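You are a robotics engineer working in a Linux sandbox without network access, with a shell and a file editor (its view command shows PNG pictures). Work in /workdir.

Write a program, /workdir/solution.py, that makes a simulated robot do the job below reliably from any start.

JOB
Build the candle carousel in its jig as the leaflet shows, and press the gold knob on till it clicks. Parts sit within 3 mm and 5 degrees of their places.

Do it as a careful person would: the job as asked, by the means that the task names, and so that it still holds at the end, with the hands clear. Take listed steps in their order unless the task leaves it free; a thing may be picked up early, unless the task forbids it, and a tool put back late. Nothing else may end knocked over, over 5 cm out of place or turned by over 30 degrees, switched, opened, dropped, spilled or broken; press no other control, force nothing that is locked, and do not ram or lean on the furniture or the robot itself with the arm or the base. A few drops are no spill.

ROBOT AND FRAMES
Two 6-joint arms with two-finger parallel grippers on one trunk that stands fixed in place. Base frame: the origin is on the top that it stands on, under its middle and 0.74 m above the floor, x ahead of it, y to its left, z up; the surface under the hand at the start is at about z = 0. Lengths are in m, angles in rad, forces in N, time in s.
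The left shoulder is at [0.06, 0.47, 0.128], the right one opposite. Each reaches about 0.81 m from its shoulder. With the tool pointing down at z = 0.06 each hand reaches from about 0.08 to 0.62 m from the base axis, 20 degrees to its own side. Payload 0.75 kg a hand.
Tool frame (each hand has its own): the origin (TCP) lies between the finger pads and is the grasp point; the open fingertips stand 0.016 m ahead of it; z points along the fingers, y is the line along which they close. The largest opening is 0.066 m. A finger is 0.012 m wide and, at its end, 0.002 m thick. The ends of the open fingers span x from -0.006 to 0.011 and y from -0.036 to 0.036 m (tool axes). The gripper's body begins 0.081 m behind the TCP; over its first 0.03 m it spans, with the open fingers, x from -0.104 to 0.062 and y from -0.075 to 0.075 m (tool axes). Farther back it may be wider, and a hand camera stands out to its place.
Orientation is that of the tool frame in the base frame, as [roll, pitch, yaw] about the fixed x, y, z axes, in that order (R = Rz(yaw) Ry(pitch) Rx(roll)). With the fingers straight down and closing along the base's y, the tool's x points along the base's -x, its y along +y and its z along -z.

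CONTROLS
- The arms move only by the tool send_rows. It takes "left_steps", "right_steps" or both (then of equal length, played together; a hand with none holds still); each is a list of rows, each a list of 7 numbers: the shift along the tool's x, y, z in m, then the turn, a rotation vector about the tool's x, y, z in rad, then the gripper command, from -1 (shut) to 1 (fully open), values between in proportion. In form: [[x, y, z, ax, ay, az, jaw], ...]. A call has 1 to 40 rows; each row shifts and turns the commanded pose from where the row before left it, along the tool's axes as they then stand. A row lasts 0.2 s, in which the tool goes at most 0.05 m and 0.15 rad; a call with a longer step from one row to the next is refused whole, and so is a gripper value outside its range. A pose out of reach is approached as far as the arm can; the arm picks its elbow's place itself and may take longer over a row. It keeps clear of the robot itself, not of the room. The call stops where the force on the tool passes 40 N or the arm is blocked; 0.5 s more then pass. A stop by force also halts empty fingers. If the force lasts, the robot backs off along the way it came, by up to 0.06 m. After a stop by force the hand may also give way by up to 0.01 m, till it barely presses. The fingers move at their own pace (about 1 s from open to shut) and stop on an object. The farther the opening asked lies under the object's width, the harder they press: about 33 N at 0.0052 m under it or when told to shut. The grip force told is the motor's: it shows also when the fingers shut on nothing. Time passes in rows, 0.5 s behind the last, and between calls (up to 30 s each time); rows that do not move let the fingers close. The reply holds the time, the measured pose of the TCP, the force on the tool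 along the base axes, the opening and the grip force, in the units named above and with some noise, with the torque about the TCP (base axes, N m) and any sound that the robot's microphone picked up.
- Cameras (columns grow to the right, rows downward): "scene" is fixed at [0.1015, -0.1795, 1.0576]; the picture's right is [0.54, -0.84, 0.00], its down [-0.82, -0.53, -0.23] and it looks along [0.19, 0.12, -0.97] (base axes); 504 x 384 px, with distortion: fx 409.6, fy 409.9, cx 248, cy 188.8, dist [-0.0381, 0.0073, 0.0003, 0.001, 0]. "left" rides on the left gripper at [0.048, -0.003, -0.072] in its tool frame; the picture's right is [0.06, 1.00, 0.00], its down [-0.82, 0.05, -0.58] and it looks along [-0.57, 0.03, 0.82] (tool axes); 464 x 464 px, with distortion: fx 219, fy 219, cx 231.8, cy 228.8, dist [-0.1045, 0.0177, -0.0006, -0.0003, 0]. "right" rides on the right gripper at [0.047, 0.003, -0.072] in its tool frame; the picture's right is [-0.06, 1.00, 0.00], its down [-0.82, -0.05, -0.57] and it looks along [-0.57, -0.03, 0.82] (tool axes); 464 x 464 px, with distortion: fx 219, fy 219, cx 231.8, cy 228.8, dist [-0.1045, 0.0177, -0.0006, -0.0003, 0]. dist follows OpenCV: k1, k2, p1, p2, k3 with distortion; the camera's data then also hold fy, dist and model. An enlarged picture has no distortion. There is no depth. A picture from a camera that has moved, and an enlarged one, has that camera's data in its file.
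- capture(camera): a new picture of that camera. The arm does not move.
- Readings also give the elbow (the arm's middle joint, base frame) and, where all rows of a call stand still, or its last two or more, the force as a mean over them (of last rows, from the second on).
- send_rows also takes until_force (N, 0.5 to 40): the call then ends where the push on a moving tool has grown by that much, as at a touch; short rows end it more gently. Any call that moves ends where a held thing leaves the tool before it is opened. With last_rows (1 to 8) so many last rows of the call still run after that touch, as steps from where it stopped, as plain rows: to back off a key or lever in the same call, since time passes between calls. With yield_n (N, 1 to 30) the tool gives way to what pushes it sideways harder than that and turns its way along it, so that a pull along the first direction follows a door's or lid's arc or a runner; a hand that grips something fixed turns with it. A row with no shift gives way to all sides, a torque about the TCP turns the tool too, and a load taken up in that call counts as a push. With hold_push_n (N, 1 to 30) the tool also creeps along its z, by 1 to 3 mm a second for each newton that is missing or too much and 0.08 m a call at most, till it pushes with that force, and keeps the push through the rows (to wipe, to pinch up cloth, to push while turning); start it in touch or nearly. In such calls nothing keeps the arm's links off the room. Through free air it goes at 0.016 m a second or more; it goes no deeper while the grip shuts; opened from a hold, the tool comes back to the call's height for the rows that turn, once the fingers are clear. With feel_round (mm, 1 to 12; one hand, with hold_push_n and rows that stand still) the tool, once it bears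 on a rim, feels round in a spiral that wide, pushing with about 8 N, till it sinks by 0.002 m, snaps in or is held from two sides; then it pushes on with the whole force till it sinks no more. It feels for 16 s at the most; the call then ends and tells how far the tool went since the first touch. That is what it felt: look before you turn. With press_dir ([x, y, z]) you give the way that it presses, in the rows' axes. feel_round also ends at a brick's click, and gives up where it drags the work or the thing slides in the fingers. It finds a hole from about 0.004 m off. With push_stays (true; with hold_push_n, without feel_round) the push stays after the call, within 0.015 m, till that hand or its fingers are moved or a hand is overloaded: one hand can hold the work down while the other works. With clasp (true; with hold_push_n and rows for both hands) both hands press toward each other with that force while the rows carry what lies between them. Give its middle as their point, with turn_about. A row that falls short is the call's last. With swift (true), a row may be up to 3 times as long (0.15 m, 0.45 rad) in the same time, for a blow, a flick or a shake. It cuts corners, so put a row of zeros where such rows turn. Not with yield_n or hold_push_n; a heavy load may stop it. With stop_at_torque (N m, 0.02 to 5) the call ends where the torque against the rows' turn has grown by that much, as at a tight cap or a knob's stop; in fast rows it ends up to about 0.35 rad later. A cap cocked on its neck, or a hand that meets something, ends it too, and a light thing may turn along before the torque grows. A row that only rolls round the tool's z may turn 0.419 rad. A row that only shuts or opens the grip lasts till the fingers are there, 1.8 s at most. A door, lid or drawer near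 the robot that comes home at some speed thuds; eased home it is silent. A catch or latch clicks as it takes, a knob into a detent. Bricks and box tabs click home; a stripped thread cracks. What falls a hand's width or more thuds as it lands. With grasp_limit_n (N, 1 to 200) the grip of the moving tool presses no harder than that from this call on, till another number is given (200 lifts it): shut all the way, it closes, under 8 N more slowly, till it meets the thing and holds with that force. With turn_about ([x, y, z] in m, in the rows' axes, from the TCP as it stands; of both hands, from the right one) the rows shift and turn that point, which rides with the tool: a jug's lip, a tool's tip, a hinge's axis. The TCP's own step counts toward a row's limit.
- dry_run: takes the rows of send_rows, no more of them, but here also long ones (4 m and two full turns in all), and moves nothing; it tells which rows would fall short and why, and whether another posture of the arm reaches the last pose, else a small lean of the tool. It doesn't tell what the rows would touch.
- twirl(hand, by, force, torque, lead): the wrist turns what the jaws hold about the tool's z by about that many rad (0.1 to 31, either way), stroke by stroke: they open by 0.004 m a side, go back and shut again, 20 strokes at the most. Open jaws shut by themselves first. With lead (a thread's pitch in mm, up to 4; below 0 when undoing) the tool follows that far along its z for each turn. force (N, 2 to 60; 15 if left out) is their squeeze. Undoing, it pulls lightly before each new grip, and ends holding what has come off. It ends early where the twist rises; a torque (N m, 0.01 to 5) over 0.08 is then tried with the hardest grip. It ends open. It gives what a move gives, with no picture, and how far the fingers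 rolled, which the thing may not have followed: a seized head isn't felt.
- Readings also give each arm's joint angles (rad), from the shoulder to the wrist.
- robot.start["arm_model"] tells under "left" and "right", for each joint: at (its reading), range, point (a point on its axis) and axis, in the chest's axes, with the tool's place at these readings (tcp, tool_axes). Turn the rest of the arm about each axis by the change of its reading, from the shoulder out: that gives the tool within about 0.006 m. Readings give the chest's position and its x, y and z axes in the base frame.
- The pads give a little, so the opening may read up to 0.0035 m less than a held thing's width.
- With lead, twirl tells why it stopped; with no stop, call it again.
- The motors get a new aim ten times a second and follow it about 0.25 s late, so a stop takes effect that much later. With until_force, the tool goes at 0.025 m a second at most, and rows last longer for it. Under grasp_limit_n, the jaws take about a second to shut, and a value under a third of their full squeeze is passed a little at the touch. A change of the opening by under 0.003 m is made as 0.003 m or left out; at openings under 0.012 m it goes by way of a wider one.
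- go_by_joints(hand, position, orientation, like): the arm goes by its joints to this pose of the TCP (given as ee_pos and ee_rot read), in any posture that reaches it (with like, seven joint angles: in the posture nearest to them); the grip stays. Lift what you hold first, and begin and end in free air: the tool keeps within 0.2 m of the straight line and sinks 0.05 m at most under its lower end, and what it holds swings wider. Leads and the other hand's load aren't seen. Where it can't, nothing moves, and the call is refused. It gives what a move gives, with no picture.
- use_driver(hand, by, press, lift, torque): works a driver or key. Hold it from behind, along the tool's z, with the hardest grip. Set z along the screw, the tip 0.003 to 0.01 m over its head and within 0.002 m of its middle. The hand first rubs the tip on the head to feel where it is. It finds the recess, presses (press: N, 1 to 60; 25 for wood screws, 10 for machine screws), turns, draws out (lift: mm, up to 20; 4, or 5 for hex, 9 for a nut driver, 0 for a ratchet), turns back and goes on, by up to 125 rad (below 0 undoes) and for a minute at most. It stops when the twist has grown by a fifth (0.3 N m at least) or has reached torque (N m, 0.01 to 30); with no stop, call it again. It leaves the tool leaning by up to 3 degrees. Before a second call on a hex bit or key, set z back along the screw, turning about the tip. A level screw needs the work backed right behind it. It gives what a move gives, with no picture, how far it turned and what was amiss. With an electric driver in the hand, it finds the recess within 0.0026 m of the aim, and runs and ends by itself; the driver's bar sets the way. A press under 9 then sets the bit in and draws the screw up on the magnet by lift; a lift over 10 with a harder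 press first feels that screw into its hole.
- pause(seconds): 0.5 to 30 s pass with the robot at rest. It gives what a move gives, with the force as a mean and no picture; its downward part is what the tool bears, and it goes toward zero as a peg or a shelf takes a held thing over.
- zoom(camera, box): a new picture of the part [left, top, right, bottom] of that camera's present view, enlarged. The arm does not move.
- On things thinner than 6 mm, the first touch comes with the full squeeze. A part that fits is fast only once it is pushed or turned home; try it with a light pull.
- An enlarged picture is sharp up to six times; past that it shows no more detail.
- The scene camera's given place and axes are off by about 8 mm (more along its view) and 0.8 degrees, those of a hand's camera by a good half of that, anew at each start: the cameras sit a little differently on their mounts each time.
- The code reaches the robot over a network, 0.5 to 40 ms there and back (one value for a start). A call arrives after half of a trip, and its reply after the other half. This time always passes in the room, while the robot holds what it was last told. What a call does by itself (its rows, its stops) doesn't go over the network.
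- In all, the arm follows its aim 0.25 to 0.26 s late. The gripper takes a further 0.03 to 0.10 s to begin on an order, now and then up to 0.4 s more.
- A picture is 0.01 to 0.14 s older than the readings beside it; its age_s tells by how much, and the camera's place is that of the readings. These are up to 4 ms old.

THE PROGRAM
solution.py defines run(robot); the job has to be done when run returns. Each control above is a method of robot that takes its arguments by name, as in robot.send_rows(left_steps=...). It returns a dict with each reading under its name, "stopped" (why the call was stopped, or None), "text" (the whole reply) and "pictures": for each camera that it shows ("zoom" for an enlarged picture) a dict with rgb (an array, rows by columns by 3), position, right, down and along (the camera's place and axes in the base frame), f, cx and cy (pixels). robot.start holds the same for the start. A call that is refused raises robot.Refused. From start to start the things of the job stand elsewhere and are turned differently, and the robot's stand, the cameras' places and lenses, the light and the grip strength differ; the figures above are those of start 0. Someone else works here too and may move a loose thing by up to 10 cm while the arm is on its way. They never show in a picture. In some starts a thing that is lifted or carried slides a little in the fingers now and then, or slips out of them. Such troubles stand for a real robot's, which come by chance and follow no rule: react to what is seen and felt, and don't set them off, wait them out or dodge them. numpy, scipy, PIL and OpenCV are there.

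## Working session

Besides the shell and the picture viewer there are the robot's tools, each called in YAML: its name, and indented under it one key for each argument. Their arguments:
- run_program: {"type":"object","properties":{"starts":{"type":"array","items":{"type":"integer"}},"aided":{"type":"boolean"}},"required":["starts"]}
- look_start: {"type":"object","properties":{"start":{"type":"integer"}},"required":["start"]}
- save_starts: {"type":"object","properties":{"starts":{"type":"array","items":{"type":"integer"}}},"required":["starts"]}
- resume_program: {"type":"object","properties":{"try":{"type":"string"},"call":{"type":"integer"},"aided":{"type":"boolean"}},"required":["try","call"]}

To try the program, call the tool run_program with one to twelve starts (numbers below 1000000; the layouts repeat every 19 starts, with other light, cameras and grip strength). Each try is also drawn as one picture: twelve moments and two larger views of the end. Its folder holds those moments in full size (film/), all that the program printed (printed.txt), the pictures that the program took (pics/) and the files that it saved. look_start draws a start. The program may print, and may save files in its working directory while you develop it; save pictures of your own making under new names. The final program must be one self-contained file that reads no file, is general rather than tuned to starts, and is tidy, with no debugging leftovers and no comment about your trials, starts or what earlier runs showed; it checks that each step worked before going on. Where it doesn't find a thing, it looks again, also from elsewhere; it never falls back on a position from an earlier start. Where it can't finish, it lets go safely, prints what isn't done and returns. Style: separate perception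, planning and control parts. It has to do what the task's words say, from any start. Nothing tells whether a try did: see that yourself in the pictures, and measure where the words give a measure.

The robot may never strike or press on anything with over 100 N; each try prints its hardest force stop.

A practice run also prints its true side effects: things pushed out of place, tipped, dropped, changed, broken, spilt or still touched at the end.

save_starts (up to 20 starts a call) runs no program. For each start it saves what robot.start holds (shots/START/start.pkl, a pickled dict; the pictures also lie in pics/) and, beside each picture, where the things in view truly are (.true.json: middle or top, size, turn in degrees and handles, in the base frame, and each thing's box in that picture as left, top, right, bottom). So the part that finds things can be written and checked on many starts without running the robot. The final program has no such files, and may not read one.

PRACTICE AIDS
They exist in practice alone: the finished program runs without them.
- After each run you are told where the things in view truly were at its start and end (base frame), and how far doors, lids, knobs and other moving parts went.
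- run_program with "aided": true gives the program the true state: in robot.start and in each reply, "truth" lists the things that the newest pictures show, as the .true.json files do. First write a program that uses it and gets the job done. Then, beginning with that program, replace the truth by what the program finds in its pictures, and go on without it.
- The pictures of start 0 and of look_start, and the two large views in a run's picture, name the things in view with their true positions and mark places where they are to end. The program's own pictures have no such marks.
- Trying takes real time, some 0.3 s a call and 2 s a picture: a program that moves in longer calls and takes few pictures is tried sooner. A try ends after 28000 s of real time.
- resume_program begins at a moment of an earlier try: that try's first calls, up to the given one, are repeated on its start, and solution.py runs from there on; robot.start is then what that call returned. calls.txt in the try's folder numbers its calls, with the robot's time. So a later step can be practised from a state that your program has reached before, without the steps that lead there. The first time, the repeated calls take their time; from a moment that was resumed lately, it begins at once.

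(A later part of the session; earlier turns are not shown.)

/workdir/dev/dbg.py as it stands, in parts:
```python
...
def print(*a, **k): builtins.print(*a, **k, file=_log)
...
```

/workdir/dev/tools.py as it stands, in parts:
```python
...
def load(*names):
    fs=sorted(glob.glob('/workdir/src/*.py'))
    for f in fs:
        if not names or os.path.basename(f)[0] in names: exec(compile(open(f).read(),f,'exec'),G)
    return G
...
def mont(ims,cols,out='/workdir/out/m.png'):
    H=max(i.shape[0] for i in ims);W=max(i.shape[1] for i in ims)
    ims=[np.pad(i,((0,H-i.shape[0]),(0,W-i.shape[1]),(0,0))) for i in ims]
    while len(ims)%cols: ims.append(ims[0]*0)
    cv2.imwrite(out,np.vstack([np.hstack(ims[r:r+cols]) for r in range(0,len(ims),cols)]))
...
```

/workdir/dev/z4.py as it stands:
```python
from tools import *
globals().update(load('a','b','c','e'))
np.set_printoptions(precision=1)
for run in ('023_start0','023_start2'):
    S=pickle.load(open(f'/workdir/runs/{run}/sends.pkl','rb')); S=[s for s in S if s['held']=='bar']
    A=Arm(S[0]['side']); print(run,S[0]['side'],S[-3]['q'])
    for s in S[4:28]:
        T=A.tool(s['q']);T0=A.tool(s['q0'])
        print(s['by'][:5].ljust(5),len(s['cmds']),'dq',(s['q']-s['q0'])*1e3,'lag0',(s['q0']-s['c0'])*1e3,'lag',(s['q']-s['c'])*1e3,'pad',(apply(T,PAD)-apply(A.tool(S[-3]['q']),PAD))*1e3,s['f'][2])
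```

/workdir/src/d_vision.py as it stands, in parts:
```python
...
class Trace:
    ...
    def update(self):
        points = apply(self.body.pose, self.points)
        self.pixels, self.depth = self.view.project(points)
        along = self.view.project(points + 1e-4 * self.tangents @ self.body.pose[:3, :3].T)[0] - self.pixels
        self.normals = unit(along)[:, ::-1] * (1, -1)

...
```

```bash
cd /workdir/dev; sed -i "s/load('a','b','c','e')/load()/" z4.py; python3 z4.py | sed 's/  */ /g; s/\[ /[/g; s/ \]/]/g'
```

```text
023_start0 left [-1. 0.6 1. -0.4 0.9 0.6]
go_on 4 dq [-0.2 -6.4 37.4 -2.3 -30.5 8.5] lag0 [-2.1 40.9 -3.6 2.8 9.5 -3.] lag [-3.8 35.8 5.6 9.8 2.5 -7.7] pad [-1.1 -2.1 51.4] 2.5
go_on 12 dq [0.6 -17.6 127.8 -22.5 -102.2 45.6] lag0 [-3.8 35.8 5.6 9.8 2.5 -7.7] lag [-2.4 36.4 4.3 2.2 6.5 -0.2] pad [-1.4 -1.7 22.5] 1.0
go_on 3 dq [0.6 -1.4 24.4 -6.1 -23.3 12.1] lag0 [-2.4 36.4 4.3 2.2 6.5 -0.2] lag [-1.6 39.2 -2. 1.9 8. -4.1] pad [-1. -1.8 16.2] 1.4
go_on 2 dq [-0.3 -0.5 0.9 1.1 -1.1 -0.7] lag0 [-1.6 39.2 -2. 1.9 8. -4.1] lag [-2. 38.8 -3.8 3.6 9.4 -6.] pad [-1. -1.8 16.2] 1.9
go_on 2 dq [-0.2 -1.1 6.9 -1.2 -5.5 2.2] lag0 [-2. 38.8 -3.8 3.6 9.4 -6.] lag [-2.3 37.8 0.3 3.1 6.4 -5.] pad [-1.2 -1.7 14.7] 1.7
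go_on 1 dq [0.2 -1.8 8. -0.6 -7.6 6.2] lag0 [-2.3 37.8 0.3 3.1 6.4 -5.] lag [-2.2 35.8 10.2 1.3 -2.4 1.3] pad [-0.9 -1.5 13.4] 0.6
run 10 dq [0.9 9.2 -22. 0.4 17.2 -1.7] lag0 [-2.2 35.8 10.2 1.3 -2.4 1.3] lag [-1.3 43.2 -8. 1.6 11.5 0.4] pad [-0.4 -2.4 14.8] 1.8
run 9 dq [-4.7 -5.4 -1.7 1.1 -4.2 -4.3] lag0 [-1.3 43.2 -8. 1.6 11.5 0.4] lag [-5.7 39.4 -13.9 3.8 10.6 -3.8] pad [-2.5 -4. 19.3] 2.6
run 9 dq [5.3 -3.8 27.9 -5.2 -8.9 5.1] lag0 [-5.7 39.4 -13.9 3.8 10.6 -3.8] lag [-2. 35.1 8.3 -0.6 3. -0.] pad [-1.3 -0.3 11.5] 1.7
run 10 dq [-3. -4.5 -10.5 0.1 -3.9 2.] lag0 [-2. 35.1 8.3 -0.6 3. -0.] lag [-4.1 27.3 7.9 -2.8 -5.6 3.1] pad [-1.8 -2.8 19.1] 3.0
run 9 dq [2.3 4. -10. 1.3 9.4 -4.5] lag0 [-4.1 27.3 7.9 -2.8 -5.6 3.1] lag [-2.6 25.3 3.4 -2.8 -3.4 0.7] pad [-0.6 -2.4 19.6] 3.8
run 10 dq [0.8 15.7 -29. 6.6 32.5 -8.] lag0 [-2.6 25.3 3.4 -2.8 -3.4 0.7] lag [-1.9 37.8 -0.3 -1.1 4.7 2.] pad [-0.4 -1.9 17.8] 1.0
run 10 dq [-0.2 -7.2 13.8 -1.4 -9.9 2.6] lag0 [-1.9 37.8 -0.3 -1.1 4.7 2.] lag [-1.5 35. 11.8 -1.8 -2.3 5.6] pad [-0.8 -1.2 17.8] 1.8
run 10 dq [-2.1 3.7 -13.6 6. 4.6 -11.6] lag0 [-1.5 35. 11.8 -1.8 -2.3 5.6] lag [-3.1 39.1 3.8 3.8 -0.1 -4.5] pad [-0.6 -2.7 20.2] 0.7
run 10 dq [-0.6 -3.2 1.1 -1. 0.2 4.8] lag0 [-3.1 39.1 3.8 3.8 -0.1 -4.5] lag [-4.5 38.7 2.7 6.3 1.1 -3.6] pad [-1.3 -2.6 21.8] 1.8
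go_on 3 dq [1.3 -2.5 24.9 -4.3 -18.8 7.6] lag0 [-4.5 38.7 2.7 6.3 1.1 -3.6] lag [-3.1 37.8 2.3 5.6 4.3 -3.] pad [-0.9 -1.7 15.4] 2.2
go_on 1 dq [0.5 -3.8 6.9 -2.4 -4.2 0.2] lag0 [-3.1 37.8 2.3 5.6 4.3 -3.] lag [-2.4 32.8 9. 2.6 0.7 -5.7] pad [-1.1 -1.2 15.6] 0.6
go_on 2 dq [0.4 -0.3 -1.1 0.7 -0.2 0.3] lag0 [-2.4 32.8 9. 2.6 0.7 -5.7] lag [-2.1 32.7 4. 4.1 3.9 -7.1] pad [-0.7 -1.2 16.2] 1.0
go_on 2 dq [0.3 -0.9 1.9 -1.9 -4.9 2.2] lag0 [-2.1 32.7 4. 4.1 3.9 -7.1] lag [-1.9 31.7 0.6 3.5 4. -7.2] pad [-0.4 -1.6 16.6] 1.6
go_on 2 dq [-0.1 1. 9.6 -1.6 -6.7 3.2] lag0 [-1.9 31.7 0.6 3.5 4. -7.2] lag [-2.1 33. 3.1 3.6 3.6 -7.] pad [-0.6 -1.4 12.8] 1.0
run 10 dq [0.5 3.8 -15.6 -1.4 18.5 -0.1] lag0 [-2.1 33. 3.1 3.6 3.6 -7.] lag [-2.4 37.2 1.5 1.2 8.4 -2.6] pad [-1.4 -1.3 15.] 1.3
run 9 dq [-0.2 -1.2 3.7 2.7 -10.5 -1.] lag0 [-2.4 37.2 1.5 1.2 8.4 -2.6] lag [-1.8 36.4 2.7 2.6 3.5 -3.7] pad [-0.2 -1.9 15.2] 1.2
run 9 dq [-2.2 -1.4 -8. -3.8 5. 1.2] lag0 [-1.8 36.4 2.7 2.6 3.5 -3.7] lag [-3.4 34.5 -5.4 -1. 7.8 -3.1] pad [-2. -3.1 19.1] 3.2
run 9 dq [0.7 -4.1 6.2 1.4 -3.2 3.6] lag0 [-3.4 34.5 -5.4 -1. 7.8 -3.1] lag [-3.1 29.4 -3.7 -1.8 6.9 0.7] pad [-1.6 -2.2 19.4] 5.2
023_start2 left [-1. 0.4 1.2 -0.3 1. 0.6]
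run 9 dq [0.5 -5.9 7.4 -0.9 -0.9 5.4] lag0 [4.8 47.5 -16. -2. 15.7 2.4] lag [5.2 44.8 -11. -2.9 14.2 7.] pad [1.2 -1. 57.2] 2.8
go_on 3 dq [-1.1 -6. 25.9 1.9 -20.2 6.5] lag0 [5.2 44.8 -11. -2.9 14.2 7.] lag [2.8 44.6 -14.9 2.2 17.9 6.5] pad [0.9 -0.3 52.2] 2.2
go_on 12 dq [0.1 -4.1 106.5 -16.7 -97.4 33.5] lag0 [2.8 44.6 -14.9 2.2 17.9 6.5] lag [3.7 43.3 -9. -3.7 14.5 8.6] pad [0.6 -0.4 22.4] 1.9
run 9 dq [2. -3.2 1.8 4.3 -2.2 -2.3] lag0 [3.7 43.3 -9. -3.7 14.5 8.6] lag [7.3 42.9 -11.7 -2.3 16.8 8.3] pad [2.2 0.7 23.5] 1.3
run 9 dq [-2.6 3.7 -4.9 -1.4 1.9 -3.5] lag0 [7.3 42.9 -11.7 -2.3 16.8 8.3] lag [5.8 46.8 -18.2 -3.5 21.3 6.2] pad [1.1 -0.8 23.2] 1.4
run 9 dq [4. 0.6 0.2 -2.8 2.1 2.3] lag0 [5.8 46.8 -18.2 -3.5 21.3 6.2] lag [9.8 48.1 -19.9 -7.1 25. 8.5] pad [2.5 0.3 22.8] 1.8
run 9 dq [-3.3 -6.9 12.3 1.3 -12.5 0.1] lag0 [9.8 48.1 -19.9 -7.1 25. 8.5] lag [8.4 43.2 -11. -8. 16.5 9.8] pad [1.1 0.1 22.9] 0.5
go_on 3 dq [-2.5 -3.4 11. 2.1 -12.6 6.8] lag0 [8.4 43.2 -11. -8. 16.5 9.8] lag [5.6 36.5 -17. -3.3 21.4 9.5] pad [0.6 -0.3 21.5] 0.6
go_on 2 dq [0.4 0.2 10.7 -3.8 -7.9 6.1] lag0 [5.6 36.5 -17. -3.3 21.4 9.5] lag [5.9 36.3 -14.2 -5.6 21.2 12.4] pad [0.2 0. 18.1] 1.6
go_on 2 dq [0.1 -1.3 8.2 -1.9 -7.3 2.9] lag0 [5.9 36.3 -14.2 -5.6 21.2 12.4] lag [6. 34.5 -12.3 -6.3 20.4 13.] pad [-0. 0.2 16.4] 1.4
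go_on 1 dq [-0. -1.9 2. -0.6 2.6 0.2] lag0 [6. 34.5 -12.3 -6.3 20.4 13.] lag [6.2 34.3 -0.3 -9.8 11.2 17.1] pad [-0.7 0.9 16.5] -0.8
go_on 2 dq [0. -0. -0.6 0.1 0.6 -0.2] lag0 [6.2 34.3 -0.3 -9.8 11.2 17.1] lag [6.1 33.8 -5.2 -8.8 16.3 14.9] pad [-0.7 0.9 16.7] 0.5
go_on 2 dq [0.4 -0.4 0.3 -1.8 0. 2.9] lag0 [6.1 33.8 -5.2 -8.8 16.3 14.9] lag [6.6 33.2 -10.1 -9.6 21.5 15.9] pad [-0.8 0.9 16.9] 0.6
go_on 2 dq [-0.9 -0.1 0.1 2.9 -8. -3.7] lag0 [6.6 33.2 -10.1 -9.6 21.5 15.9] lag [5.5 32.5 -15.4 -5.5 19.2 9.9] pad [0.1 -0.1 17.4] 1.7
run 9 dq [1.2 12.5 -19.5 6.7 19. -8.8] lag0 [5.5 32.5 -15.4 -5.5 19.2 9.9] lag [6.8 45.7 -17.5 -2.2 21.1 6.8] pad [1.7 -0.2 15.9] 1.1
go_on 4 dq [-0. -3.7 28.6 -8.5 -26. 13.8] lag0 [6.8 45.7 -17.5 -2.2 21.1 6.8] lag [6.2 40.2 -12.7 -5.6 19.3 12.5] pad [0.7 0.2 9.5] 0.6
go_on 2 dq [-0.2 -1.3 6.8 -0.9 -7.7 2.7] lag0 [6.2 40.2 -12.7 -5.6 19.3 12.5] lag [5.9 38.2 -11.1 -5.2 17.1 12.9] pad [0.7 0.2 8.3] 1.6
go_on 2 dq [-0.1 -0.6 0.6 0. -0. -0.1] lag0 [5.9 38.2 -11.1 -5.2 17.1 12.9] lag [5.9 37.5 -12.2 -4.9 18.9 12.2] pad [0.6 0.3 8.4] 0.8
go_on 2 dq [-0.4 -0.3 0.1 1.5 -1.9 -1.2] lag0 [5.9 37.5 -12.2 -4.9 18.9 12.2] lag [5.4 37. -14.3 -2.9 19.1 10.2] pad [0.8 0. 8.6] 1.3
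go_on 4 dq [-0.1 -0.3 10.9 -3.9 -11.4 5.7] lag0 [5.4 37. -14.3 -2.9 19.1 10.2] lag [6.3 36.4 -18.1 -6.2 23.4 10.4] pad [0.5 -0.1 5.7] 1.8
go_on 2 dq [0.4 -1.4 9.3 -3.6 -11.2 4.5] lag0 [6.3 36.4 -18.1 -6.2 23.4 10.4] lag [6.6 34.2 -15.8 -8.1 19.7 11.7] pad [0.6 -0.2 4.] 0.9
go_on 2 dq [-0.4 -0.1 6.5 -0.8 -3.8 3.5] lag0 [6.6 34.2 -15.8 -8.1 19.7 11.7] lag [6.1 32.9 -15.8 -7.2 23. 12.2] pad [0.1 0.2 1.9] 1.3
go_on 2 dq [-0.4 -0.3 7.6 -1.7 -9.3 0.9] lag0 [6.1 32.9 -15.8 -7.2 23. 12.2] lag [5.7 32.1 -13.9 -7.5 19.5 10.7] pad [0. 0. 0.] 3.6
relax 1 dq [1.1 -3. 3.9 -4.6 2. 5.4] lag0 [5.7 32.1 -13.9 -7.5 19.5 10.7] lag [1.7 21.6 5.6 -4.7 5.9 7.] pad [-0.8 0.9 0.3] -1.8
```

```bash
cd /workdir/dev; cat > z5.py <<'E'
from tools import *
globals().update(load())
S=pickle.load(open('/workdir/runs/023_start11/survey.pkl','rb'))
D=[d for d in S['D'] if d['cam']=='scene']; print(len(D),[round(d['pic']['f']) for d in D])
mont([D[i]['pic']['rgb'][...,::-1] for i in (0,1,4,10,11,15)],3)
E
python3 z5.py
```

```text
17 [459, 1168, 1534, 1295, 1070, 842, 615, 1583, 1350, 1124, 894, 664, 1638, 1401, 1171, 940, 709]
```

View /workdir/out/m.png

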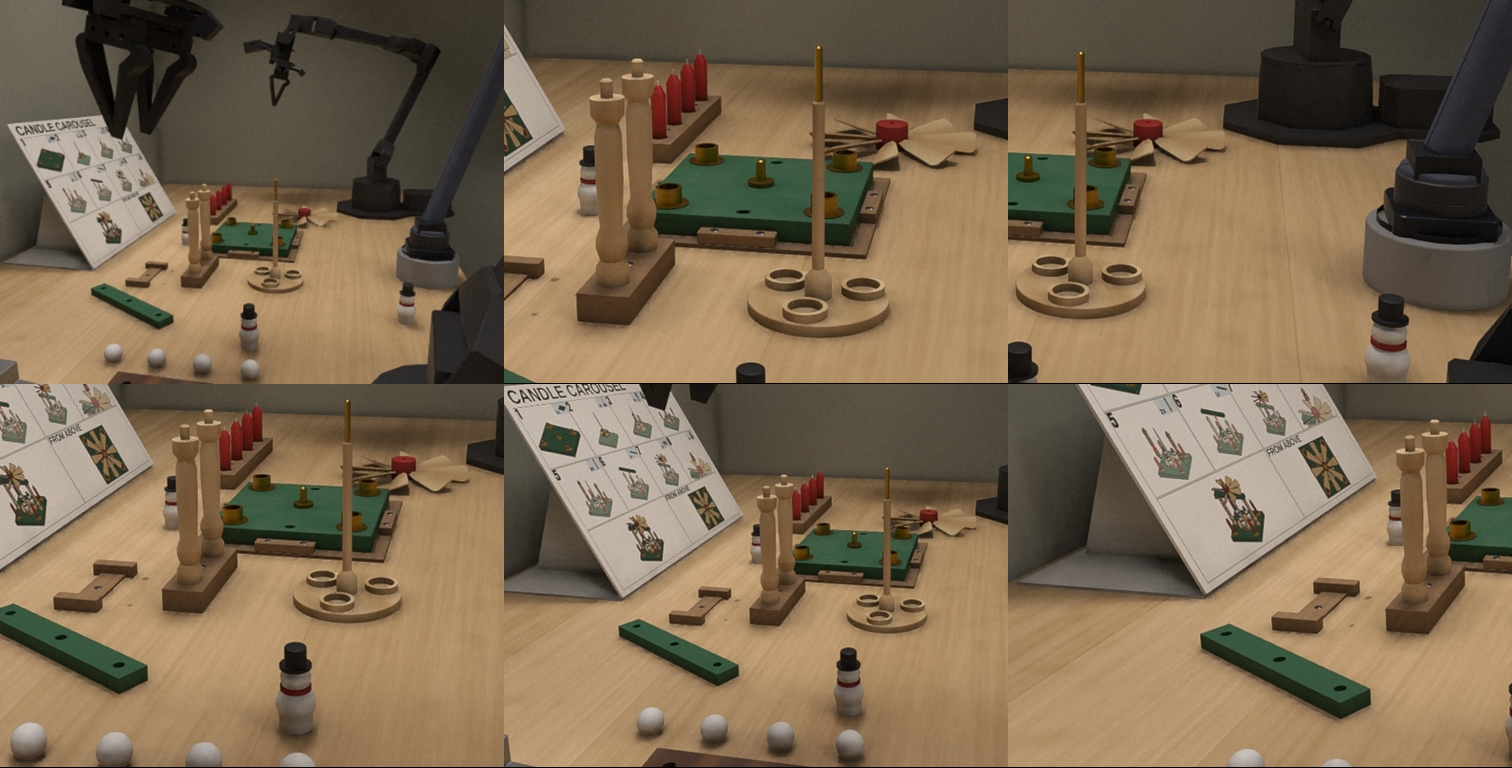

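```bash
cd /workdir/dev; cat > z5.py <<'E'
from tools import *
ims=[]
for f in sorted(glob.glob('/workdir/runs/*/survey.pkl')):
    S=pickle.load(open(f,'rb')); d=S['D'][0]; im=cv2.resize(d['pic']['rgb'][...,::-1],None,fx=.6,fy=.6,interpolation=cv2.INTER_AREA)
    cv2.putText(im,f.split('start')[1].split('/')[0]+' '+str(d['pose'][:3,3].round(2)),(3,12),0,.4,(255,255,255)); ims.append(im)
mont(ims,5)
E
python3 z5.py
```

```text
(no output)
```

View /workdir/out/m.png

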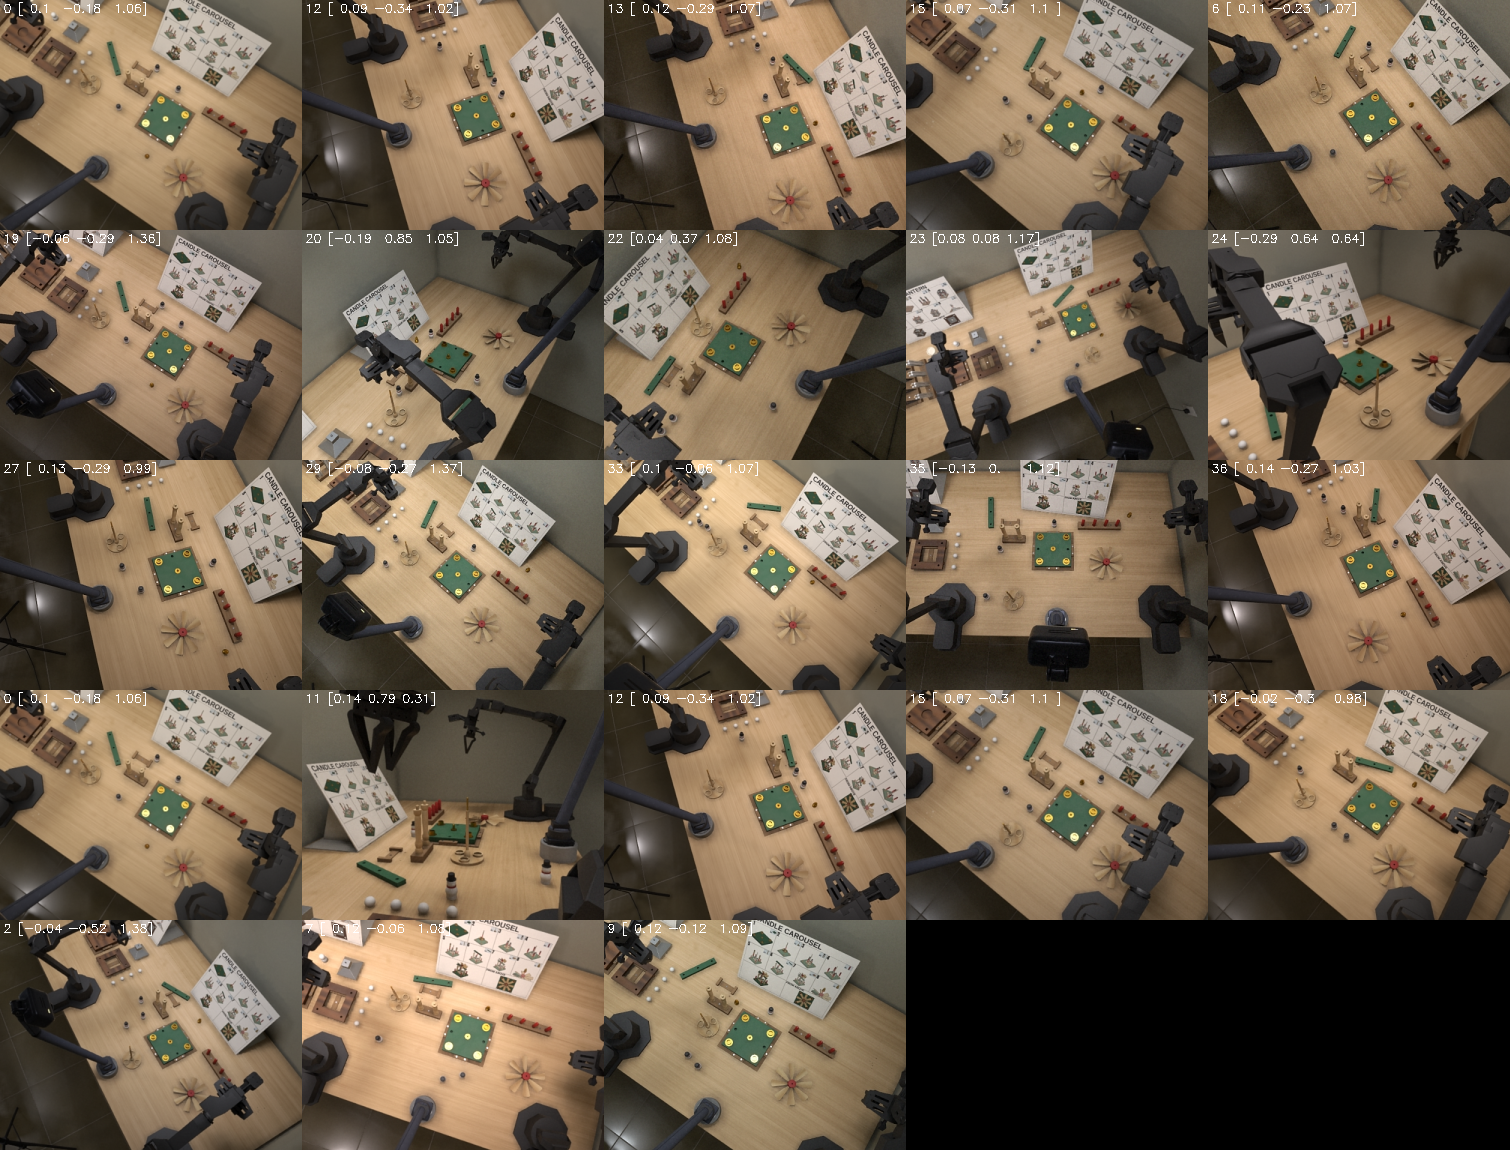

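```bash
cd /workdir/dev; cat > z5.py <<'E'
from tools import *
S=pickle.load(open('/workdir/runs/023_start11/survey.pkl','rb'))
D=[d for d in S['D'] if d['cam']!='scene']; print([(d['pose'][:3,3],round(d['pic']['f'])) for d in D[1::2]])
mont([cv2.resize(D[i]['pic']['rgb'][...,::-1],None,fx=.8,fy=.8,interpolation=cv2.INTER_AREA) for i in range(12)],4)
E
python3 z5.py
```

```text
[(array([0.26, 0.43, 0.34]), 400), (array([0.53, 0.34, 0.35]), 461), (array([0.25, 0.05, 0.33]), 380), (array([ 0.32, -0.35,  0.32]), 388), (array([ 0.53, -0.34,  0.34]), 460), (array([ 0.28, -0.09,  0.33]), 376)]
```

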